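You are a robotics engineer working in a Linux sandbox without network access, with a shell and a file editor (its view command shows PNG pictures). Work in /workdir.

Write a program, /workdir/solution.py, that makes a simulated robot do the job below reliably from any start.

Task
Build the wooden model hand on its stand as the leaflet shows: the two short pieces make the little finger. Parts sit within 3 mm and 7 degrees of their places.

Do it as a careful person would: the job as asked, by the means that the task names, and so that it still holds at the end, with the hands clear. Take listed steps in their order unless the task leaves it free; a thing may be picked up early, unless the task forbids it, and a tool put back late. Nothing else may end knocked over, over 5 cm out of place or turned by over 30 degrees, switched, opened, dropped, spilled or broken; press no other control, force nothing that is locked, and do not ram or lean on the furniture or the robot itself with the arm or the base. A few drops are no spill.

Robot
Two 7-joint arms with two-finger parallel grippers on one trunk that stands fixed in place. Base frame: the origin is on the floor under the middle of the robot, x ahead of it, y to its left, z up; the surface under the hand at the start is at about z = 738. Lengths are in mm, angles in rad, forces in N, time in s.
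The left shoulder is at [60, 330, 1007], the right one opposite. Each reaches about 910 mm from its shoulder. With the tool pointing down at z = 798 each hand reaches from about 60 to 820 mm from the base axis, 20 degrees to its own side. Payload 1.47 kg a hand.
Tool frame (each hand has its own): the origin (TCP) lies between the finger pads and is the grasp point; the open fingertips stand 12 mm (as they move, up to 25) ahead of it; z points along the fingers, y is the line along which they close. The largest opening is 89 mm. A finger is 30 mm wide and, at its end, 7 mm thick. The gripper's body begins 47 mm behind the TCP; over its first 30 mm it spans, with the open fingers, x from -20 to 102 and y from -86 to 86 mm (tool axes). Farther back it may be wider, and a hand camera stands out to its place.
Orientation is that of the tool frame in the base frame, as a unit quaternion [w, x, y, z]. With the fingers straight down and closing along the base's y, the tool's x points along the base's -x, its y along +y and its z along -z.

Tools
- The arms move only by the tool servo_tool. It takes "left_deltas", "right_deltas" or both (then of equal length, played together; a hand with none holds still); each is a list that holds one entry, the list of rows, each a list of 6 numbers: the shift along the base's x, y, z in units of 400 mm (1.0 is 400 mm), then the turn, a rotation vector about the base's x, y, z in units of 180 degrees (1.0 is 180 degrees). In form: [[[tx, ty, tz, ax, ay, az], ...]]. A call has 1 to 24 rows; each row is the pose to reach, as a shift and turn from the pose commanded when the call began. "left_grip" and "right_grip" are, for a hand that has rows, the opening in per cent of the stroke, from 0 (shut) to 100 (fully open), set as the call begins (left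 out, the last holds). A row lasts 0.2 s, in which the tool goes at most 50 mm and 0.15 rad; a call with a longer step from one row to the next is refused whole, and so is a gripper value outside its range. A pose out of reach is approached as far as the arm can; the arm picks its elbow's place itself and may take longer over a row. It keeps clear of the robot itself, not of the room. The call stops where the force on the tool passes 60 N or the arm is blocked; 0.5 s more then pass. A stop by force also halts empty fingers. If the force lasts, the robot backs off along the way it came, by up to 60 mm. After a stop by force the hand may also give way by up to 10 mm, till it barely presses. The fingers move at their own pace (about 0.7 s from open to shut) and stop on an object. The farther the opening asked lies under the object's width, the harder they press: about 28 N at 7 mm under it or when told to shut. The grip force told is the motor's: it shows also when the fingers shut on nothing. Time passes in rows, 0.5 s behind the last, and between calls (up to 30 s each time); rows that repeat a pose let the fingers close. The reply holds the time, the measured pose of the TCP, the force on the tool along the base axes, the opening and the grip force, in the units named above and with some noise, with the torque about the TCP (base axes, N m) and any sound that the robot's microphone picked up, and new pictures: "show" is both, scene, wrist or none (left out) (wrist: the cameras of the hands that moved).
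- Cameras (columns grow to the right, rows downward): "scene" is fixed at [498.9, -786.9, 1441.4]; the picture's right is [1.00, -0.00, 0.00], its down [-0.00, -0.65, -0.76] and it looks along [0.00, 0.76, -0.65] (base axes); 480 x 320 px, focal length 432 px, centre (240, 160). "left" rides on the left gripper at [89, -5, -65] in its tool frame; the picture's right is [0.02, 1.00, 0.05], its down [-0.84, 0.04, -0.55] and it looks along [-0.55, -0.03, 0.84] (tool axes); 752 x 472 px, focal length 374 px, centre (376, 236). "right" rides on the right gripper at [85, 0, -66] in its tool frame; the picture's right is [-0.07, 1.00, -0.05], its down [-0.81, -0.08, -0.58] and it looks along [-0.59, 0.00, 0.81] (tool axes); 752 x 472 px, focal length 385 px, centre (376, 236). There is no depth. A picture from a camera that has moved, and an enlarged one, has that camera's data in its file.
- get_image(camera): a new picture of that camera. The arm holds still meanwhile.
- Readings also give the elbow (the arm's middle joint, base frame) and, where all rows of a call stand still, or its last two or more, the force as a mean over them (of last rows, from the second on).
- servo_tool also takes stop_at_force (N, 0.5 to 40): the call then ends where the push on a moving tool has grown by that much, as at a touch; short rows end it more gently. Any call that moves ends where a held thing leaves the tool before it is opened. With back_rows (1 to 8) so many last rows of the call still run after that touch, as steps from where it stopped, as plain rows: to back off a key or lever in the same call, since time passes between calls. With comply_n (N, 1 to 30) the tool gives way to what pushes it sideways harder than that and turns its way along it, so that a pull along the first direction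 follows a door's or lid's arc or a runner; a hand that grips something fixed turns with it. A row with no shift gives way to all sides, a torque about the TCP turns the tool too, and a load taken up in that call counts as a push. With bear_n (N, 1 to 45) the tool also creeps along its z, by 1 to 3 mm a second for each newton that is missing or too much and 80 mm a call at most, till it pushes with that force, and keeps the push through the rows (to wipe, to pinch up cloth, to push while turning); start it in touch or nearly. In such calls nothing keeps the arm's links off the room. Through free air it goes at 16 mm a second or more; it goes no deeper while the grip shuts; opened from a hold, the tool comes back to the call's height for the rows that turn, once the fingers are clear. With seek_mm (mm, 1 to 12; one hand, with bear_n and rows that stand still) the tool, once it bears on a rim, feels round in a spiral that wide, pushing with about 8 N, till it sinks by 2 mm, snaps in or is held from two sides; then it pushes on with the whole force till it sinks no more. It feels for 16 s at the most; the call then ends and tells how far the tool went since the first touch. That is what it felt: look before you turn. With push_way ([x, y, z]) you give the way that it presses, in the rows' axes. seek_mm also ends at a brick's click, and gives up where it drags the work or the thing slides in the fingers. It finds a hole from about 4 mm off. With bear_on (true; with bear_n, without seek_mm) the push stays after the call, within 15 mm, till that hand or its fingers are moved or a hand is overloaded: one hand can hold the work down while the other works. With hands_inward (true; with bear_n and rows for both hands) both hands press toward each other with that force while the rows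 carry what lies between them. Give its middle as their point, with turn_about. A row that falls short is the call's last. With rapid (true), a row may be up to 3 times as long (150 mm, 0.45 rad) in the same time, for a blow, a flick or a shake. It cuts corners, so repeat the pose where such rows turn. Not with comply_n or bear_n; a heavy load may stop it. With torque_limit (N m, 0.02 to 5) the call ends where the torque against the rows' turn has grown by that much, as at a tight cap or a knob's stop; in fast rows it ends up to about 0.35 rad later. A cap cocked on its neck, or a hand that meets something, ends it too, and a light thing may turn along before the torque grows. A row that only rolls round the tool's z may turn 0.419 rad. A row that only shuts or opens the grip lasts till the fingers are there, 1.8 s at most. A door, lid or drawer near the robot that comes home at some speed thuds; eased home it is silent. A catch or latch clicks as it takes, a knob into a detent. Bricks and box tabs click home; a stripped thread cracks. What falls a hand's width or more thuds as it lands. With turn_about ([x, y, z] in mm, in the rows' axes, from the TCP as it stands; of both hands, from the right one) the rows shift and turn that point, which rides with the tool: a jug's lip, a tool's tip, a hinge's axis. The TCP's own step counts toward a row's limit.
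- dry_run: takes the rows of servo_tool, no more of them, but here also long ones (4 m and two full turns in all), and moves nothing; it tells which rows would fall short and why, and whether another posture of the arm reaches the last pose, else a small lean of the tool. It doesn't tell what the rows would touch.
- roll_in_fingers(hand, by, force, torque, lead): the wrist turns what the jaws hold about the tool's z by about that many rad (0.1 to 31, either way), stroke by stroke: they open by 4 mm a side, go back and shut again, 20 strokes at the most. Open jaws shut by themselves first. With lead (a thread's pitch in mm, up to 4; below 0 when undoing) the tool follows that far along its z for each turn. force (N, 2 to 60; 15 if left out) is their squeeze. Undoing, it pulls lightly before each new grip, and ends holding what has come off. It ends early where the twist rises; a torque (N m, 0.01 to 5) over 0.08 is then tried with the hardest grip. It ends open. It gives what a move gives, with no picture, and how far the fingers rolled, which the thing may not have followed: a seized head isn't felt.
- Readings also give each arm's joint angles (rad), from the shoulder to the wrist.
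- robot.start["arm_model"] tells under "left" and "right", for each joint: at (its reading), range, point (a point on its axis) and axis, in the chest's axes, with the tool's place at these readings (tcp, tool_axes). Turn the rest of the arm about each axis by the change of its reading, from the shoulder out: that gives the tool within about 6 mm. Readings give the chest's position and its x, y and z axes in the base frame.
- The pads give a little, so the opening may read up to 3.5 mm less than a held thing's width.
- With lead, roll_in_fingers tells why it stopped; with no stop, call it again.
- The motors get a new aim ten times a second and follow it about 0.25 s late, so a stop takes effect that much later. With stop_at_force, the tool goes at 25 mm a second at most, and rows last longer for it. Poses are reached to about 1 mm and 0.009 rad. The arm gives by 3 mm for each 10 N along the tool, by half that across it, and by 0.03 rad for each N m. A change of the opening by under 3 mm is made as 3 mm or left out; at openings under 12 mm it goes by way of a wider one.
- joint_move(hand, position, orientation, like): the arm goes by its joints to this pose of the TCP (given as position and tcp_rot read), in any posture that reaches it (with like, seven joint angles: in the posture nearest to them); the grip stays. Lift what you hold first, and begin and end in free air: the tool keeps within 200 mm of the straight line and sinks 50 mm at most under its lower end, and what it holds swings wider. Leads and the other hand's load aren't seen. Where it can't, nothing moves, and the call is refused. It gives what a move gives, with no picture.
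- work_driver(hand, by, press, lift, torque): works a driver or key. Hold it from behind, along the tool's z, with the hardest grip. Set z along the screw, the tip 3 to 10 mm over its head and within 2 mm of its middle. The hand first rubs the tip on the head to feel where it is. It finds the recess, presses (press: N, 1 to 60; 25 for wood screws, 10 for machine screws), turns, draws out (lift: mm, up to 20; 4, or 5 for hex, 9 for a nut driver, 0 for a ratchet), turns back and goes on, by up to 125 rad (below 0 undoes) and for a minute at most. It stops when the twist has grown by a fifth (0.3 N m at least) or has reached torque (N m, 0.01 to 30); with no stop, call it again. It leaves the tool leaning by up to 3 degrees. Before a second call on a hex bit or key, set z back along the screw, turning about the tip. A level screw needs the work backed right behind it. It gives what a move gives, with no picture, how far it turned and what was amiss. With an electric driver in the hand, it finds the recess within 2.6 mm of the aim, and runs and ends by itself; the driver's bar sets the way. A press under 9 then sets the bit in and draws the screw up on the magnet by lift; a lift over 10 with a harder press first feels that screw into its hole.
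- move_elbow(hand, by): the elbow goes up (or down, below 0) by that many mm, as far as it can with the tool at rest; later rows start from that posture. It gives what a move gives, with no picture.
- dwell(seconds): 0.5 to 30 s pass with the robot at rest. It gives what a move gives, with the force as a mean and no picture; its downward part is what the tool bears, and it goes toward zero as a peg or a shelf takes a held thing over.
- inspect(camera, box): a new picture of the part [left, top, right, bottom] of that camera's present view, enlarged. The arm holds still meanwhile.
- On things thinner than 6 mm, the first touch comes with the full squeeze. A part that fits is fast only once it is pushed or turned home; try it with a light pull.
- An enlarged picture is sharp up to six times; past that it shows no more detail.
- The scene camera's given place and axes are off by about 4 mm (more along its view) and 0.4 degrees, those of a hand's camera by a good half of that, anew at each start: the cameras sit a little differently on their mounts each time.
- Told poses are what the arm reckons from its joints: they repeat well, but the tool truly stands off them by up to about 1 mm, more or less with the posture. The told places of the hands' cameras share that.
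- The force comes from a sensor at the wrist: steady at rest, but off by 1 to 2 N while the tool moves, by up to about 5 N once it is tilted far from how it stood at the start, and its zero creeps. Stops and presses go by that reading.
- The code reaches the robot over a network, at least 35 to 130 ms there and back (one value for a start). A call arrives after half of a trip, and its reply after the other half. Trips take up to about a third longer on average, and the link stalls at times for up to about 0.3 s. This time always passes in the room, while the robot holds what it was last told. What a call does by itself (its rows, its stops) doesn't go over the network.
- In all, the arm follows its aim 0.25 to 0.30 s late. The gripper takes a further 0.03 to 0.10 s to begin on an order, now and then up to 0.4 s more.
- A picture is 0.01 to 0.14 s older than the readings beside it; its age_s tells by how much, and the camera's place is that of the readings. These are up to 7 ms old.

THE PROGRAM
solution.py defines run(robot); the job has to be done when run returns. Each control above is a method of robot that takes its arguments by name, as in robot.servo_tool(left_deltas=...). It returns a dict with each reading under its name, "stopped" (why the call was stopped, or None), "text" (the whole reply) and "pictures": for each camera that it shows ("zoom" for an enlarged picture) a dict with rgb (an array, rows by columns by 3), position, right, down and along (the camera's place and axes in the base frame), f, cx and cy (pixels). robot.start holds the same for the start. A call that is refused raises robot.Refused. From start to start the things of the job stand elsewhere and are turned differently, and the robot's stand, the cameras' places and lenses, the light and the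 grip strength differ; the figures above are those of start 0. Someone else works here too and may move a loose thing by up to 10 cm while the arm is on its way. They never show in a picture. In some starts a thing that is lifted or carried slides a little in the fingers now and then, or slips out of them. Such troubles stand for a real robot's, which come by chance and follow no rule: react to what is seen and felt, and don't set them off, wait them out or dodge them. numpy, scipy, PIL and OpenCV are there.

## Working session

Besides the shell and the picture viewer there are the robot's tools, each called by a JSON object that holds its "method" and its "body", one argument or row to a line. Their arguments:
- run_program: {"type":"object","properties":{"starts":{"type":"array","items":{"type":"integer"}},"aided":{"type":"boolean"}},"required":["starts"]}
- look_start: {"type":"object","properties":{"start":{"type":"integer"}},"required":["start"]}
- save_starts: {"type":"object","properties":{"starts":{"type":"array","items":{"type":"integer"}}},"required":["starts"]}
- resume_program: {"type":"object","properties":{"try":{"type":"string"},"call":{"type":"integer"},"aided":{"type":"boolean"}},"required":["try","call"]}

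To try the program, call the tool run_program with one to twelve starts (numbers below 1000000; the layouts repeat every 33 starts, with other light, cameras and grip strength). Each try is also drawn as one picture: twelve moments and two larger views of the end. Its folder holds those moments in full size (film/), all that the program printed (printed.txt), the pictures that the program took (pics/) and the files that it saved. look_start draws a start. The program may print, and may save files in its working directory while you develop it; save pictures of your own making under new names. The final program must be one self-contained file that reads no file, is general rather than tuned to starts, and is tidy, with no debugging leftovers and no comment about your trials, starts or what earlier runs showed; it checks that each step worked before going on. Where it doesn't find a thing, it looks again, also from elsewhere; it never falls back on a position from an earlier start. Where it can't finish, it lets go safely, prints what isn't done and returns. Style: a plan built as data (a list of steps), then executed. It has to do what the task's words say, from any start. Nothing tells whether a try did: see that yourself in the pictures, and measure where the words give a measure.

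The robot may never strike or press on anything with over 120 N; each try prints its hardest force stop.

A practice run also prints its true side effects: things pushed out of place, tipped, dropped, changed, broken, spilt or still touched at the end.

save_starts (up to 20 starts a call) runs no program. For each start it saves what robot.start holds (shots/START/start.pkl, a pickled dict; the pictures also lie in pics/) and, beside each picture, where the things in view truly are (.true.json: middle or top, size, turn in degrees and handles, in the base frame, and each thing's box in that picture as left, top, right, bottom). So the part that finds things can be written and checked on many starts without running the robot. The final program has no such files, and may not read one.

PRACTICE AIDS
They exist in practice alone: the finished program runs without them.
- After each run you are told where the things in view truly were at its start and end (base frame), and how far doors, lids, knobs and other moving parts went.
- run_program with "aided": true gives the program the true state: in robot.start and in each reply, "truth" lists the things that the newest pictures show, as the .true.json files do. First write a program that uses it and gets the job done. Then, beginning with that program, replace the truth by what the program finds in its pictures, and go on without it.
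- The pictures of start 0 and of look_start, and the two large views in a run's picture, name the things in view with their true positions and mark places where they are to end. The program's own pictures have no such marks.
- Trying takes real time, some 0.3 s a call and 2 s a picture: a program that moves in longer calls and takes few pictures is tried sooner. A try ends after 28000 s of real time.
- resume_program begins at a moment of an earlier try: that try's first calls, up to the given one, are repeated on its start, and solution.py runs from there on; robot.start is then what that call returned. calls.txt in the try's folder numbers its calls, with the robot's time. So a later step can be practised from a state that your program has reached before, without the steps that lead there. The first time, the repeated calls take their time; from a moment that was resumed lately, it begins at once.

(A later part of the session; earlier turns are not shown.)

```bash
cd /workdir && wc -l src/*.py dev/*.py && cat src/a_geometry.py src/b_shapes.py
```

```text
   72 src/a_geometry.py
  160 src/b_shapes.py
  226 src/c_vision.py
  187 src/d_arms.py
  219 src/e_survey.py
   62 dev/base.py
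   53 dev/cal.py
   26 dev/col.py
   15 dev/e1.py
   46 dev/e2.py
   41 dev/e3.py
   31 dev/e4.py
   35 dev/e5.py
   38 dev/e6.py
   19 dev/ik0.py
   34 dev/lib.py
   26 dev/ortho.py
    3 dev/pk.py
   29 dev/rect.py
   13 dev/rect2.py
  112 dev/shapes_fit.py
   14 dev/sheet.py
   16 dev/t1.py
   25 dev/t2.py
   18 dev/t3.py
   14 dev/tab.py
 1534 total
"""Builds the wooden model hand on its stand.

The parts are found by fitting their outlines to pictures from several sides.
Grasps and paths are searched with a model of the arms and of what stands on
the table. Lengths are in mm, angles in rad; a pose is a 4 x 4 matrix.
"""
import itertools
from collections import namedtuple

import cv2
import numpy as np
from scipy import ndimage
from scipy.spatial import ConvexHull
from scipy.spatial.transform import Rotation

# ---------------------------------------------------------------- geometry

X, Y, Z = np.eye(3)


def unit(v):
    return v / np.maximum(np.linalg.norm(v, axis=-1, keepdims=True), 1e-9)


def shift(v):
    pose = np.eye(4)
    pose[:3, 3] = v
    return pose


def turn(rotvec):
    pose = np.eye(4)
    pose[:3, :3] = cv2.Rodrigues(np.array(rotvec, float))[0]
    return pose


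def inverse(pose):
    return np.linalg.inv(pose)


def carry(pose, points):
    return np.asarray(points, float) @ pose[:3, :3].T + pose[:3, 3]


def nudged(pose, move, rotvec=(0, 0, 0), about=None):
    """The pose turned about a point (its origin by default) and moved, in base axes."""
    about = pose[:3, 3] if about is None else about
    return shift(about + move) @ turn(rotvec) @ shift(-about) @ pose


def between(a, b):
    """The shift and the rotation vector that lead from pose a to pose b."""
    return b[:3, 3] - a[:3, 3], Rotation.from_matrix(b[:3, :3] @ a[:3, :3].T).as_rotvec()


def angle(u, v):
    return float(np.arccos(np.clip(unit(u) @ unit(v), -1, 1)))


def heading(v):
    return float(np.arctan2(v[1], v[0]))


def corners(low, high):
    return np.array(list(itertools.product(*zip(low, high))), float)


def lattice(low, high, step):
    axes = [np.arange(np.floor(a / step), np.ceil(b / step) + 1) * step for a, b in zip(low, high)]
    return np.stack(np.meshgrid(*axes, indexing="ij"), -1).reshape(-1, len(axes))


# ------------------------------------------------------ shapes of the parts
# Every part is a union of convex solids, at the kit's nominal size, with its
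# origin in the middle of its underside. The true size is measured as a factor.

Solid = namedtuple("Solid", "points look")


def loft(sections, power=2.0, count=40):
    """Points of oval sections, each given as (half width, half depth, height)."""
    a = np.linspace(0, 2 * np.pi, count, endpoint=False)
    c, s = (np.sign(v) * np.abs(v) ** (2 / power) for v in (np.cos(a), np.sin(a)))
    return np.vstack([np.c_[w * c, d * s, np.full(count, z)] for w, d, z in sections])


def turned(profile, place=np.eye(4), look="wood"):
    return Solid(carry(place, loft([(r, r, z) for r, z in profile])), look)


PEG_LENGTH = 11.5
TENON_LENGTH = 16.0


def peg(place):
    return turned([(2.9, 0), (2.9, 10.2), (1.7, PEG_LENGTH)], place, "peg")


def ball(r):
    return turned([(r - 2.35, 0), (r - 1.05, 2), (r - 0.45, 4.2), (r - 1.2, 8)])


def joint(r, length):
    body = [(r - 0.3, 8), (r, 9.2), (0.94 * r, length - 1.2), (0.82 * r, length)]
    return [ball(r), turned(body), peg(shift(length * Z))]


def fingertip(r, waist, length):
    lower = [(r - 0.3, 8), (r, 9.2), (0.945 * r, waist - 1), (0.87 * r, waist)]
    ring = [(0.9 * r, waist), (0.875 * r, waist + 2), (0.825 * r, waist + 5)]
    upper = [(0.885 * r, waist + 5), (0.92 * r, waist + 6), (0.82 * r, length - 0.34 * r),
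             (0.68 * r, length - 0.11 * r), (0.4 * r, length)]
    return [ball(r), turned(lower), turned(ring), turned(upper)]


SEATS = {
    "wrist": shift([0, 0, 46.2]),
    "thumb": shift([-50, 0, 36.6]) @ turn(-np.radians(35) * Y),
    "index": shift([-33, 0, 78.5]),
    "middle": shift([-11, 0, 83.5]),
    "ring": shift([11, 0, 79.5]),
    "little": shift([32.5, 0, 73.5]),
    "long joint": shift([0, 0, 35.4]),
    "short joint": shift([0, 0, 23.5]),
}
FINGERS = ("index", "middle", "ring", "little")


def palm():
    body = [(21.1, 12.6, 0), (23.8, 14.9, 2), (32.7, 16.7, 18), (40, 16, 36),
            (43.7, 13.5, 60), (42.8, 11.6, 70), (40.5, 9.3, 72)]
    root = [(7.1, -30), (12.6, -18), (11.8, -1.5), (10.7, 0)]
    knuckle = [(10.3, -12), (9.5, -0.9), (8.2, 0)]
    solids = [Solid(loft(body, 3.4), "wood"), turned(root, SEATS["thumb"]), peg(SEATS["thumb"])]
    for finger in FINGERS:
        solids += [turned(knuckle, SEATS[finger]), peg(SEATS[finger])]
    return solids


def stand():
    tenon = np.vstack([corners([-11.15, -5.1, 46], [11.15, 5.1, 61.3]),
                       corners([-9.9, -4, 46], [9.9, 4, 62.2])])
    return [turned([(52.5, 0), (55, 2.5), (55, 12.8), (53.9, 15.1)], look="dark"),
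            turned([(24.4, 16), (20.8, 34.9), (17, 37)]),
            turned([(16, 37), (19, 42), (18.2, 44.6), (17.4, 46.2)]),
            Solid(tenon, "wood")]


SHAPES = {
    "stand": stand(),
    "palm": palm(),
    "thumb": fingertip(11.5, 28.5, 56),
    "long joint": joint(9.3, 35.4),
    "short joint": joint(8.1, 23.5),
    "long tip": fingertip(8.6, 24.8, 49.1),
    "short tip": fingertip(7.5, 18.5, 36.2),
}
HEIGHT = {kind: max(s.points[:, 2].max() for s in solids) for kind, solids in SHAPES.items()}
RADIUS = {kind: max(s.points[:, 1].max() for s in solids) for kind, solids in SHAPES.items()}


def sampled(solids, step=2.5):
    """Points on a shape's skin, and a few in its wood and in the air around it."""
    points = np.vstack([solid.points for solid in solids])
    grid = lattice(points.min(0) - 9, points.max(0) + 9, step)
    height, normal = np.full(len(grid), np.inf), np.zeros_like(grid)
    wooden = np.zeros(len(grid), bool)
    for solid in solids:
        faces = ConvexHull(solid.points).equations
        near = np.flatnonzero(np.all((grid > solid.points.min(0) - 9)
                                     & (grid < solid.points.max(0) + 9), 1))
        over = np.float32(grid[near]) @ np.float32(faces[:, :3].T) + np.float32(faces[:, 3])
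        closer = over.max(1) < height[near]
        height[near[closer]] = over.max(1)[closer]
        normal[near[closer]] = faces[over.argmax(1)[closer], :3]
        wooden[near[closer]] = solid.look != "dark"
    shell = np.abs(height) < 0.5 * step
    some = np.random.default_rng(0).permutation
    return (grid[shell] - height[shell, None] * normal[shell],
            some(grid[wooden & (height < -1)])[:150],
            some(grid[wooden & (height > 4) & (height < 9)])[:200])


SKIN, INSIDE, AROUND = (dict(zip(SHAPES, clouds)) for clouds in zip(*map(sampled, SHAPES.values())))
PIECES = ("thumb", "long joint", "short joint", "long tip", "short tip")


class Part:
    """A part of the kit, where it is believed to be."""

    def __init__(self, kind, pose):
        self.kind = kind
        self.pose = pose
        self.support = 0.0


# ----------------------------------------------------- shape of the gripper

def finger_reach(opening):
    """How far the fingertips stand ahead of the TCP."""
    return np.sqrt(55.0 ** 2 - (opening / 2 - 8.7) ** 2) - 30.0


def finger_boxes(opening):
    """Pads, ribs and links of both fingers as (low, high) corners in the tool frame."""
    y, tip = opening / 2, finger_reach(opening)
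    one = np.array([
        [[-15.5, y, tip - 40], [15.5, y + 7, tip]],
        [[-8, y + 2, tip - 50], [8, y + 14, tip - 9]],
        [[-15, min(y + 4, 20), -50], [15, y + 17, tip - 40]],
        [[-7, y + 14, -50], [7, y + 30, tip - 45]],
    ])
    other = one.copy()
    other[:, :, 1] = -one[:, ::-1, 1]
    return np.stack([one, other], 1).reshape(-1, 2, 3)


BODY_BOXES = np.array([
    [[-22, -52, -85], [22, 52, -47]],
    [[-37, -52, -160], [37, 52, -85]],
    [[-58, -18, -122], [-32, 18, -84]],
    [[70, -21, -104], [114, 21, -60]],
    [[30, -15, -135], [95, 15, -90]],
    [[-45, -45, -260], [45, 45, -160]],
], float)


def hand_boxes(opening):
    wide = opening / 2 + 42
    return np.vstack([finger_boxes(opening), [[[-10, -wide, -88], [10, wide, -42]]], BODY_BOXES])
```

```bash
cd /workdir && cat src/c_vision.py
```

```text
# ------------------------------------------------------------------ vision

class Optics:
    """What the pictures have taught: the kit's size and how each camera really sits."""

    def __init__(self):
        self.scale = 1.0
        self.trim = {name: np.zeros(6) for name in ("left", "right", "scene")}
        self.gains = {name: np.ones(3) for name in self.trim}

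    def balance(self, camera, rgb):
        """Takes the brightest things in a whole picture as white."""
        pixels = cv2.blur(np.float32(rgb), (3, 3))[::4, ::4].reshape(-1, 3) + 1
        white = np.median(pixels[pixels.min(1) >= np.percentile(pixels.min(1), 95)], 0)
        self.gains[camera] = np.clip(white[1] / white, 0.9, 1.1)


# Outline points, the normals of the planes through them and the camera, how far out
# along those the edge lies, mm per pixel, how sure the edge is and how sure it should be.
Edges = namedtuple("Edges", "points planes gap grain trust expected")


def camera_pose(picture):
    pose = shift(picture["position"])
    pose[:3, :3] = np.array([picture[k] for k in ("right", "down", "along")]).T
    return pose


class View:
    """One picture, with its colour maps and a mask of what hides the table."""

    def __init__(self, picture, camera, optics):
        self.camera, self.optics = camera, optics
        self.told = camera_pose(picture)
        self.f = picture["f"]
        self.middle = np.array([picture["cx"], picture["cy"]]) - 0.5
        self.rgb = picture["rgb"]
        r, g, b = cv2.split(cv2.GaussianBlur(np.float32(self.rgb * optics.gains[camera]), (0, 0), 0.9))
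        total = r + g + b + 60
        self.warmth = (1.3 * r - 0.3 * g - b) / total
        self.redness = (r - g) / total
        self.light = (r + g + b) / 3
        self.hidden = np.zeros(r.shape, np.uint8)
        self.slack = np.zeros(3)

    @property
    def pose(self):
        trim = self.optics.trim[self.camera]
        return shift(self.slack) @ self.told @ shift(trim[:3]) @ turn(trim[3:])

    def stuffs(self):
        """Masks of wood, of the green mat, and of other pale and dark things."""
        wood = (self.warmth > 0.065) & (self.redness > -0.01)
        mat = (self.redness < min(0.33 * np.percentile(self.redness, 4), -0.01)) & ~wood
        dark = self.light < 0.5 * np.percentile(self.light, 98)
        other = ~wood & ~mat
        masks = np.dstack([wood, mat, other & ~dark, other & dark])
        return np.float32(masks & (self.hidden == 0)[..., None])

    def project(self, points):
        """Pixels and depths of points given in the base frame."""
        pose = self.pose
        local = (points - pose[:3, 3]) @ pose[:3, :3]
        depth = np.maximum(local[..., 2], 1.0)
        return self.middle + self.f * local[..., :2] / depth[..., None], depth

    def read(self, image, pixels, outside=0, smooth=False):
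        """The image's values at these pixels."""
        return ndimage.map_coordinates(image, [pixels[..., 1], pixels[..., 0]],
                                       order=int(smooth), cval=outside)

    def paint(self, mask, points, margin=0.0):
        """Fills the outline of a convex solid, widened by a margin in mm."""
        pixels, depth = self.project(points)
        if depth.min() > 1:
            hull = cv2.convexHull(np.int32(np.clip(np.round(pixels), -20000, 20000)))
            cv2.fillConvexPoly(mask, hull, 1)
            if margin:
                width = int(min(2 * margin * self.f / depth.mean(), 200)) + 1
                cv2.polylines(mask, [hull], True, 1, width)

    def solids(self, part):
        return [Solid(carry(part.pose, s.points * self.optics.scale), s.look)
                for s in SHAPES[part.kind]]

    def cover(self, parts, margin=0.0):
        """The mask of what these parts cover."""
        mask = np.zeros_like(self.hidden)
        for part in parts:
            for solid in self.solids(part):
                if solid.look != "dark":
                    self.paint(mask, solid.points, margin)
        return mask

    def rim(self, points):
        """Points along a convex solid's outline, and the outward normals in the picture."""
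        pixels, depth = self.project(points)
        order = cv2.convexHull(np.float32(pixels), returnPoints=False)[:, 0]
        order = np.r_[order, order[0]]
        sides = np.diff(pixels[order], axis=0)
        ends = np.r_[0, np.cumsum(np.linalg.norm(sides, axis=1) + 1e-9)]
        step = max(2.0, self.f / depth.mean(), ends[-1] / 150)
        at = np.arange(step / 2, ends[-1], step)
        side = np.searchsorted(ends, at) - 1
        share = ((at - ends[side]) / (ends[side + 1] - ends[side]))[:, None]
        found = points[order[side]] * (1 - share) + points[order[side + 1]] * share
        return found, unit(sides[side][:, ::-1] * [1, -1])

    def outline(self, part, others):
        """The part's outline as far as it is in sight: points, normals and looks."""
        solids = self.solids(part)
        rims = [self.rim(solid.points) for solid in solids]
        points, normals = (np.vstack(column) for column in zip(*rims))
        looks = np.concatenate([[s.look] * len(rim[0]) for s, rim in zip(solids, rims)])
        pixels = self.project(points)[0]
        beyond = pixels + 2.5 * normals
        blocked = self.hidden | others
        clear = (self.read(blocked, beyond, 1) | self.read(blocked, pixels - normals, 1)) == 0
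        clear &= (self.read(self.cover([part]), pixels + 1.5 * normals) == 0) | (looks == "peg")
        return points[clear], normals[clear], looks[clear]

    def edges(self, part, others, reach):
        """Seeks the picture's edges within reach (mm) of the part's outline."""
        points, normals, looks = self.outline(part, others)
        if not len(points):
            return None
        pixels, depth = self.project(points)
        grain = depth / self.f
        span = int(np.clip(reach / grain.mean(), 2, 120)) + 1
        steps = np.arange(-span - 2, span + 3)
        line = pixels[:, None] + steps[:, None] * normals[:, None]
        values = np.array([self.read(image, line, np.nan, True)
                           for image in (self.warmth, self.redness, self.light)])
        values[:, self.read(self.hidden, line) > 0] = np.nan
        values[2] = 0.2 * np.log(values[2] + 20)
        drops = np.nan_to_num(values[..., 1:-3] - values[..., 3:-1]
                              + 0.5 * (values[..., :-4] - values[..., 4:]))
        dark, pegs = (looks == "dark")[:, None], (looks == "peg")[:, None]
        wood = values[0] > 0.055
        on_wood = wood[:, 4:] & (drops[0] < 0.1) & ~dark
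        blended = on_wood & ~pegs
        drop = np.select([dark, blended, on_wood],
                         [drops[1] - drops[2], np.linalg.norm(drops, axis=0), drops[0] - drops[2]],
                         drops[0])
        middle, before, after = drop[:, 1:-1], drop[:, :-2], drop[:, 2:]
        peak = (middle >= before) & (middle > after) & (middle > 0.045) & (dark | wood[:, 1:-5])
        merit = peak * np.minimum(middle, np.where(blended[:, 1:-1], 0.08, 0.25))
        merit *= np.exp(-(steps[3:-3] / span) ** 2)
        best = (np.arange(len(points)), merit.argmax(1))
        bend = np.minimum(before[best] - 2 * middle[best] + after[best], -1e-9)
        offset = steps[3:-3][best[1]] + 0.5 * (before[best] - after[best]) / bend
        trust = (merit[best] > 0) * np.where(blended[:, 1:-1][best], 0.3, 1.0)
        expected = np.where(wood[:, span + 4] & wood[:, span + 1] & (looks == "wood"), 0.3, 1.0)
        planes = np.c_[normals, -np.sum(normals * (pixels - self.middle), 1) / self.f]
        gap = np.where(trust > 0, offset, 0) * grain / np.linalg.norm(planes, axis=1)
        return Edges(points, unit(planes) @ self.pose[:3, :3].T, gap, grain, trust,
                     np.maximum(expected, trust))


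UPRIGHT = np.array([20, 20, 1.0, 1e-4, 1e-4, 0.5])
TRIM_SPREAD = {"left": [2.0] * 3 + [0.004] * 3, "right": [2.0] * 3 + [0.004] * 3,
               "scene": [5.0] * 3 + [0.008] * 3}


def middle_of(part, scale):
    return carry(part.pose, Z * HEIGHT[part.kind] * scale / 2)


def fit(parts, views, spread=UPRIGHT, reaches=(6, 4, 2.5, 1.5, 1), around=(), calibrate=False):
    """Moves the parts till their outlines lie on the pictures' edges.

    spread tells how far a part may shift and turn (base axes). With calibrate,
    the kit's size and the cameras' seats are fitted too. Each part's support
    becomes the share of its outline that was found.
    """
    optics = views[0].optics
    cameras = list(optics.trim)
    size = 6 * len(parts)
    trims = size + 1
    slacks = trims + 6 * len(cameras)
    loose = 1.0 if calibrate else 1e-4
    spreads = np.concatenate([np.broadcast_to(spread, (len(parts), 6)).ravel(), [0.05 * loose],
                              *(loose * np.array(TRIM_SPREAD[c]) for c in cameras),
                              np.full(3 * len(views), 0.4)])
    gone = np.zeros(len(spreads))
    if calibrate:
        gone[trims:slacks] = np.concatenate([optics.trim[c] for c in cameras])
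    for view in views:
        view.slack = np.zeros(3)
    fixed = [view.cover([p for p in around if p not in parts], 0.7) for view in views]
    for reach in reaches:
        normal = np.diag(spreads ** -2.0)
        pull = -gone / spreads ** 2
        tally = np.zeros((len(parts), 2))
        pivots = [middle_of(part, optics.scale) for part in parts]
        for v, view in enumerate(views):
            eye, axes = view.pose[:3, 3], view.pose[:3, :3]
            covers = [view.cover([part]) for part in parts]
            layers = sum(covers)
            for p, part in enumerate(parts):
                others = fixed[v] | (layers > covers[p])
                edges = view.edges(part, others, reach)
                if edges is None:
                    continue
                points, planes, gap, grain, trust, expected = edges
                tally[p] += trust @ np.exp(-(gap / (0.6 + 0.7 * grain)) ** 2), expected.sum()
                weight = trust / ((0.3 + grain) * (1 + (gap / (0.35 * reach + 0.5 * grain)) ** 2)) ** 2
                slope = np.c_[planes, np.cross(points - pivots[p], planes),
                              np.sum(planes * (points - part.pose[:3, 3]), 1),
                              -planes @ axes, -np.cross(points - eye, planes) @ axes, -planes]
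                first = trims + 6 * cameras.index(view.camera)
                at = np.r_[6 * p:6 * p + 6, size, first:first + 6, slacks + 3 * v:slacks + 3 * v + 3]
                normal[np.ix_(at, at)] += slope.T @ (slope * weight[:, None])
                pull[at] += slope.T @ (weight * gap)
        change = np.linalg.solve(normal, pull)
        gone += change
        for p, part in enumerate(parts):
            part.pose = nudged(part.pose, *change[6 * p:6 * p + 6].reshape(2, 3), pivots[p])
            part.support = tally[p, 0] / (tally[p, 1] + 5)
        optics.scale *= 1 + change[size]
        for camera, step in zip(cameras, change[trims:slacks].reshape(-1, 6)):
            optics.trim[camera] += step
        for view, step in zip(views, change[slacks:].reshape(-1, 3)):
            view.slack = view.slack + step
```

```bash
cd /workdir && cat src/d_arms.py src/e_survey.py
```

```text
# -------------------------------------------------------------------- arms

STROKE = 88.7
EASY_POSTURE = np.array([0, 0, 0, 1.7, 0, 1.3, 0])
SKEW = np.cross(np.eye(3)[:, None], -np.eye(3))


class Setback(Exception):
    """A step did not go as planned; it may be tried anew."""


class Link:
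    """The robot's controls and its latest readings."""

    def __init__(self, robot):
        self.robot = robot
        self.readings = robot.start

    def call(self, control, **arguments):
        try:
            reply = getattr(self.robot, control)(**arguments)
        except self.robot.Refused as refusal:
            raise Setback(f"{control} was refused: {refusal}") from None
        if "left_position" in reply:
            self.readings = reply
        return reply


class Arm:
    """One arm: its readings, its kinematics and its plain moves."""

    def __init__(self, link, name):
        self.link, self.name = link, name
        start = link.robot.start
        model = start["arm_model"][name]
        chest = np.array(start["chest position"], float)
        self.zero = np.array(model["at"])
        self.limits = np.array(model["range"]) + [0.12, -0.12]
        self.limits[3] = [0.72, 2.75]
        self.points = np.array(model["point"]) + chest
        self.axes = unit(np.array(model["axis"], float))
        self.skews = np.einsum("ji,ikl->jkl", self.axes, SKEW)
        self.tool = shift(model["tcp"] + chest)
        self.tool[:3, :3] = Rotation.from_matrix(np.array(model["tool_axes"]).T).as_matrix()
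        self.shoulder = self.points[0]
        self.side = np.sign(self.shoulder[1])
        self.mount = inverse(self.pose) @ camera_pose(start["pictures"][name])
        self.held = None
        self.grip = None

    @property
    def pose(self):
        w, x, y, z = self.link.readings[f"{self.name}_tcp_rot"]
        pose = shift(self.link.readings[f"{self.name}_position"])
        pose[:3, :3] = Rotation.from_quat([x, y, z, w]).as_matrix()
        return pose

    @property
    def joints(self):
        return np.array(self.link.readings[f"{self.name}_joint angles"], float)

    @property
    def opening(self):
        return self.link.readings[f"{self.name}_opening"]

    def frames(self, joints):
        """The tool's pose, and a point and the axis of each joint."""
        a = (joints - self.zero)[:, None, None]
        turns = np.eye(3) + np.sin(a) * self.skews + (1 - np.cos(a)) * (self.skews @ self.skews)
        chain = np.tile(np.eye(4), (7, 1, 1))
        chain[:, :3, :3] = turns
        chain[:, :3, 3] = self.points - np.einsum("jkl,jl->jk", turns, self.points)
        for j in range(1, 7):
            chain[j] = chain[j - 1] @ chain[j]
        points = np.einsum("jkl,jl->jk", chain[:, :3, :3], self.points) + chain[:, :3, 3]
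        return chain[6] @ self.tool, points, np.einsum("jkl,jl->jk", chain[:, :3, :3], self.axes)

    def skeleton(self, joints):
        """Points along the middle of the links, from the shoulder to the flange."""
        tool, points, _ = self.frames(joints)
        knots = [points[0], points[3], points[4], carry(tool, -250 * Z), carry(tool, -200 * Z)]
        return np.vstack([np.linspace(a, b, n) for a, b, n in zip(knots, knots[1:], (6, 8, 3, 2))])

    def hulls(self):
        """Convex solids that enclose the arm as it stands, each with a margin."""
        hand = [(carry(self.pose, corners(*box)), 1.0 if i < 2 else 3.0)
                for i, box in enumerate(hand_boxes(self.opening))]
        bones = self.skeleton(self.joints)
        return hand + [(bones[i:i + 2], 62.0) for i in range(len(bones) - 1)]

    def strain(self, tool):
        """A quick cost of a pose from how far the arm stretches and the wrist rolls."""
        out = carry(tool, -247 * Z) - self.shoulder
        across = unit(out - (out @ tool[:3, 2]) * tool[:3, 2])
        stretch = np.linalg.norm(out - 76 * across)
        if stretch > 640:
            return np.inf
        return (max(0, stretch - 540) / 70) ** 2 + 0.15 * angle(across + 0.5 * Z, tool[:3, 0]) ** 2

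    def slope(self, joints, goal):
        """How the tool's pose changes with the joints, and how far it is from the goal."""
        tool, points, axes = self.frames(joints)
        move, rotvec = between(tool, goal)
        return np.vstack([np.cross(axes, tool[:3, 3] - points).T / 300, axes.T]), np.r_[move / 300, rotvec]

    def posture(self, goal):
        """Joint angles for this pose with the elbow up, or None."""
        if not np.isfinite(self.strain(goal)):
            return None
        rest = EASY_POSTURE.copy()
        rest[0] = self.axes[0, 2] * heading(carry(goal, -247 * Z) - self.shoulder)
        joints = rest.copy()
        weights = np.array([0.3, 0, 0.6, 0, 0.15, 0, 0])
        for count in range(40):
            slope, error = self.slope(joints, goal)
            if count > 10 and np.abs(error).max() < 3e-4:
                joints[6] = (joints[6] + np.pi) % (2 * np.pi) - np.pi
                inside = np.all((joints > self.limits[:, 0]) & (joints < self.limits[:, 1]))
                nimble = np.linalg.svd(slope, compute_uv=False)[-1] > 0.04
                return joints if inside and nimble else None
            solver = np.linalg.solve(slope @ slope.T + 1e-4 * np.eye(6), slope).T
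            ease = weights * (rest - joints) * (count < 10)
            step = solver @ (error - slope @ ease) + ease
            joints += step * min(1, 0.6 / max(np.abs(step).max(), 1e-9))
            joints[3] = max(joints[3], 0.55)
        return None

    def raised(self, joints, height):
        """The posture changed as little as it takes to have the TCP at least this high."""
        goal = self.frames(joints)[0]
        if goal[2, 3] >= height:
            return joints
        goal[2, 3] = height
        for _ in range(6):
            slope, error = self.slope(joints, goal)
            step = slope.T @ np.linalg.solve(slope @ slope.T + 0.003 * np.eye(6), error)
            joints = np.clip(joints + 0.8 * step, *self.limits.T)
        return joints

    def aimed(self, eye, target, roll=0.0):
        """The tool's pose that has the camera look from the eye at the target."""
        along = unit(target - eye)
        right = unit(np.cross(along, Z + 0.5 * X))
        pose = shift(eye)
        pose[:3, :3] = np.array([right, np.cross(along, right), along]).T
        return pose @ turn(roll * Z) @ inverse(self.mount)

    def moved(self, reply):
        """Carries the held part's pose along, and notices if it is gone."""
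        if self.held:
            self.held.pose = self.pose @ self.grip
            if self.opening < 2.0:
                part, self.held = self.held, None
                part.support = 0.0
                raise Setback(f"the {part.kind} is no longer in the fingers")
        return reply["stopped"]

    def servo(self, rows, **options):
        rows = [[float(v) for v in np.r_[move / 400, rotvec / np.pi]] for move, rotvec in rows]
        return self.moved(self.link.call("servo_tool", **{f"{self.name}_deltas": [rows]}, **options))

    def slide(self, goal, pace=20.0, force=None):
        """Goes straight to the goal, by pace mm a row; returns why it stopped, if it did."""
        move, rotvec = between(self.pose, goal)
        if np.linalg.norm(rotvec) < 0.009:
            rotvec = np.zeros(3)
        count = int(np.clip(np.ceil(max(np.linalg.norm(move) / pace,
                                        np.linalg.norm(rotvec) / 0.1)), 1, 23))
        shares = [*np.arange(1, count + 1) / count, 1.0]
        options = {"stop_at_force": force} if force else {}
        return self.servo([(move * s, rotvec * s) for s in shares], **options)

    def set_opening(self, width):
        percent = float(np.clip(100 * width / STROKE, 0, 100))
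        self.servo([(np.zeros(3), np.zeros(3))] * 3, **{f"{self.name}_grip": percent})

    def swing(self, joints):
        """Goes by the joints to this posture."""
        goal = self.frames(joints)[0]
        x, y, z, w = Rotation.from_matrix(goal[:3, :3]).as_quat().tolist()
        stopped = self.moved(self.link.call(
            "joint_move", hand=self.name, position=goal[:3, 3].tolist(),
            orientation=[w, x, y, z], like=joints.tolist()))
        if np.linalg.norm(between(self.pose, goal)[0]) > 10:
            raise Setback(f"the {self.name} arm fell short: {stopped}")


# --------------------------------------------- finding what is on the table

WOOD, MAT, PALE, DARK = range(4)
CELL = 4.0
GRID_LOW = np.array([180.0, -600.0])
GRID_SIZE = (220, 350)
BOARD_HEIGHT = 12.0
LEAFLET_LEAN = np.radians(35)
LOOSE = np.array([20, 20, 2.0, 0.15, 0.15, 0.5])


def summed(views, images, z):
    """The sum of the views' images, laid on the cells of a level plane."""
    plane = np.array([[0, CELL, GRID_LOW[0]], [CELL, 0, GRID_LOW[1]], [0, 0, z], [0, 0, 1]])
    total = 0
    for view, image in zip(views, images):
        lens = np.array([[view.f, 0, view.middle[0]], [0, view.f, view.middle[1]], [0, 0, 1]])
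        total += cv2.warpPerspective(image, lens @ inverse(view.pose)[:3] @ plane, GRID_SIZE[::-1],
                                     flags=cv2.INTER_LINEAR | cv2.WARP_INVERSE_MAP)
    return total


def shares(views, stuffs, z):
    """For each cell of a level plane, the share of the views that show each stuff there."""
    counts = summed(views, stuffs, z)
    seen = counts.sum(2, keepdims=True)
    return counts / np.maximum(seen, 1) * (seen > 2.5)


def table_height(views, guess):
    """The height at which the views agree best on where the mat shows."""
    stuffs = [view.stuffs() for view in views]
    heights = guess + np.arange(-36, 37, 2.0)
    mats = [shares(views, stuffs, z)[..., MAT] for z in heights]
    return heights[np.argmax([np.sum(np.square(np.gradient(mat))) for mat in mats])]


def places_of(cells):
    return GRID_LOW + CELL * np.asarray(cells)


def cells_at(image, places):
    return ndimage.map_coordinates(image, ((places - GRID_LOW) / CELL).T, order=0)


Leaflet = namedtuple("Leaflet", "middle back right half")


def longest_edge(points, ways):
    """The longest straight run among border points that face the same way."""
    line = max(((np.abs((points - p) @ w) < 6) & (ways @ w > 0.95) for p, w in zip(points, ways)), key=np.sum)
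    edge, back = points[line], unit(ways[line].mean(0))
    along = np.linalg.svd(edge - edge.mean(0), full_matrices=False)[2][0]
    back = unit(back - (back @ along) * along)
    right = back[::-1] * [1, -1]
    stations = np.sort((edge - edge.mean(0)) @ right)
    run = max(np.split(stations, np.flatnonzero(np.diff(stations) > 130) + 1), key=len)
    return Leaflet(edge.mean(0) + right * (run[0] + run[-1]) / 2, back, right, np.ptp(run) / 2 + 15)


def peaks(image, blur, count):
    """The places of an image's highest peaks."""
    image = ndimage.gaussian_filter(image, blur / CELL)
    tops = np.argwhere((image == ndimage.maximum_filter(image, 5)) & (image > 0.02 * image.max()))
    return places_of(tops[np.argsort(-image[tuple(tops.T)])[:count]])


def spins(count):
    return [turn(2 * np.pi * k / count * Z) for k in range(count)]


def stands_upright(part):
    return part.pose[2, 2] > 0.95


def freedom(part):
    return UPRIGHT if stands_upright(part) else LOOSE


class Survey:
    """What a set of whole pictures from several sides shows on the table."""

    def __init__(self, views, table):
        self.views, self.table = views, table
        self.optics = views[0].optics
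        stuffs = [view.stuffs() for view in views]
        self.ground = shares(views, stuffs, table)
        self.raised = shares(views, stuffs, table + BOARD_HEIGHT)
        mat = ndimage.binary_opening(self.ground[..., MAT] > 0.6, iterations=2)
        top = np.zeros(GRID_SIZE, np.uint8)
        if mat.any():
            cv2.fillConvexPoly(top, cv2.convexHull(np.int32(np.argwhere(mat)[:, ::-1])), 1)
        self.inland = ndimage.binary_erosion(top, iterations=8)
        self.leaflets = self.find_leaflets()
        self.top = ndimage.binary_dilation(top, iterations=4) & ~self.under_leaflets()
        votes = [np.dstack([cv2.erode(1.6 * s[..., MAT] + 0.8 * (s[..., PALE] + s[..., DARK]), None),
                            s.sum(2)]) for s in stuffs]
        layers = [summed(views, votes, table + h) for h in np.arange(0, 245, CELL)]
        self.wood = np.dstack([np.exp(-a[..., 0]) * (a[..., 1] > 2.5) for a in layers])
        self.parts = []

    def find_leaflets(self):
        """The lower edges of the kit's leaflet and of one that stands to its right."""
        mat = self.ground[..., MAT]
        pale = ndimage.gaussian_filter(self.ground[..., PALE] - mat, 1.0)
        slope = np.dstack(np.gradient(pale))
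        border = (np.linalg.norm(slope, axis=2) > 0.15) & (np.abs(pale) < 0.4)
        points, ways = places_of(np.argwhere(border)), unit(slope[border])
        likely = np.sum(ways * unit(points), 1) > 0.25
        likely &= (cells_at(mat, points - 10 * ways) > 0.6) & (cells_at(pale, points + 10 * ways) > 0.4)
        for depth in (60, 100, 135):
            likely &= cells_at(mat, points + depth * ways) < 0.5
        leaflets = []
        while len(leaflets) < 2 and likely.sum() > 20:
            leaflet = longest_edge(points[likely], ways[likely])
            if leaflet.half < 45:
                break
            leaflets.append(leaflet)
            likely &= (ways @ leaflet.back > 0.8) & ((points - leaflet.middle) @ leaflet.right > leaflet.half)
        return leaflets

    def under_leaflets(self):
        places = places_of(np.dstack(np.indices(GRID_SIZE)))
        under = np.zeros(GRID_SIZE, bool)
        for middle, back, right, half in self.leaflets:
            under |= ((places - middle) @ back > 0) & (np.abs((places - middle) @ right) < half)
        return under

    def wood_at(self, points):
        cells = (points - np.r_[GRID_LOW, self.table]) / CELL
        return ndimage.map_coordinates(self.wood, np.moveaxis(cells, -1, 0), order=0)

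    def likeness(self, kind, poses):
        """How much more wood there is inside the part than around it, at each pose."""
        inside, around = (
            self.wood_at(probes[kind] * self.optics.scale @ poses[:, :3, :3].transpose(0, 2, 1)
                         + poses[:, None, :3, 3]).mean(1) for probes in (INSIDE, AROUND))
        return inside - around

    def guesses(self, kind, place):
        """The likeliest poses of a part near a place, upright and lying, with their likeness."""
        scale = self.optics.scale
        large = kind not in PIECES
        lying = [shift(RADIUS[kind] * scale * Z) @ turn(side * np.pi / 2 * X)
                 @ shift(-HEIGHT[kind] * scale / 2 * Z) for side in ((1, -1) if large else (1,))]
        rests = spins(24 if large else 1)
        if kind != "stand":
            rests += [spin @ rest for spin in spins(24) for rest in lying]
        row, column = np.int32((place - GRID_LOW) / CELL)
        below = self.raised[max(row - 4, 0):row + 5, max(column - 4, 0):column + 5]
        levels = [0, BOARD_HEIGHT * scale][:1 + (below[..., [PALE, DARK]].sum(2).mean() > 0.25)]
        offsets = lattice([-2, -2], [2, 2], 1) * (4 if large else 2)
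        spots = [shift([*place + offset, self.table + level])
                 for offset in offsets for level in (levels[:1] if large else levels)]
        poses = (np.array(spots)[:, None] @ np.array(rests)).reshape(-1, 4, 4)
        likeness = self.likeness(kind, poses)
        pose = poses[likeness.argmax()]
        middle = carry(pose, HEIGHT[kind] * scale / 2 * Z)
        upright = pose[2, 2] > 0.5
        if large or not upright:
            return [pose, nudged(pose, 0 * Z, np.pi * Z, middle)], likeness.max()
        return [shift([*pose[:2, 3], self.table + level]) for level in levels], likeness.max()

    def match(self, kind, poses):
        """The part at that one of the poses which fits the pictures best."""
        tries = [Part(kind, pose) for pose in poses]
        near = [p for p in self.parts if np.linalg.norm(p.pose[:3, 3] - poses[0][:3, 3]) < 160]
        for part in tries:
            fit([part], self.views, freedom(part), (5, 3, 2, 2), near)
        return max(tries, key=self.merit)

    def merit(self, part):
        return part.support + 0.5 * self.likeness(part.kind, part.pose[None])[0]

    def accept(self, part):
        """Notes a part as found and takes its wood out of the search."""
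        self.parts.append(part)
        skin = carry(part.pose, SKIN[part.kind] * self.optics.scale)
        cells = np.round((skin - np.r_[GRID_LOW, self.table]) / CELL).astype(int)
        low = np.maximum(cells.min(0) - 4, 0)
        block = self.wood[tuple(slice(a, b) for a, b in zip(low, cells.max(0) + 5))]
        mask = np.zeros(block.shape, bool)
        mask[tuple(np.clip(cells - low, 0, np.array(block.shape) - 1).T)] = True
        block[ndimage.binary_fill_holes(ndimage.binary_dilation(mask))] = 0

    def find_large(self, kind):
        """The stand or the loose palm, or None."""
        column = self.wood[..., 2:16].mean(2)
        if kind == "stand":
            ring = np.abs(np.hypot(*np.indices((25, 25)) - 12) * CELL - 40) < 6
            plain = self.raised[..., PALE] + self.raised[..., DARK]
            column = column * ndimage.percentile_filter(plain, 30, footprint=ring)
        column = (column - ndimage.gaussian_filter(column, 40 / CELL)) * self.top
        guesses = sorted((self.guesses(kind, place) for place in peaks(column, 12, 12)), key=lambda g: -g[1])
        found = [self.match(kind, poses) for poses, likeness in guesses[:2] if likeness > 0.25]
        return max((part for part in found if self.merit(part) > 0.55), key=self.merit, default=None)

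    def find_pieces(self, wanted):
        """Accepts as many of the wanted finger pieces as can be made out."""
        column = self.wood[..., 2:12].mean(2) + self.wood[..., 2:4].mean(2) / 2
        column = (column - ndimage.grey_opening(column, 9)) * self.top
        tries = []
        for place in peaks(column, 4, 30):
            guesses = {kind: self.guesses(kind, place) for kind in set(wanted)}
            enough = max([0.35] + [likeness - 0.22 for _, likeness in guesses.values()])
            tries += [self.match(kind, poses) for kind, (poses, likeness) in guesses.items() if likeness > enough]
        self.tries = [(self.merit(p), p) for p in tries]
        wanted = list(wanted)
        while tries:
            best = max(tries, key=self.merit)
            if self.merit(best) < 0.62:
                break
            self.accept(best)
            wanted.remove(best.kind)
            middle = middle_of(best, self.optics.scale)
            tries = [part for part in tries if part.kind in wanted
                     and np.linalg.norm((middle_of(part, self.optics.scale) - middle)[:2]) > 13]
```

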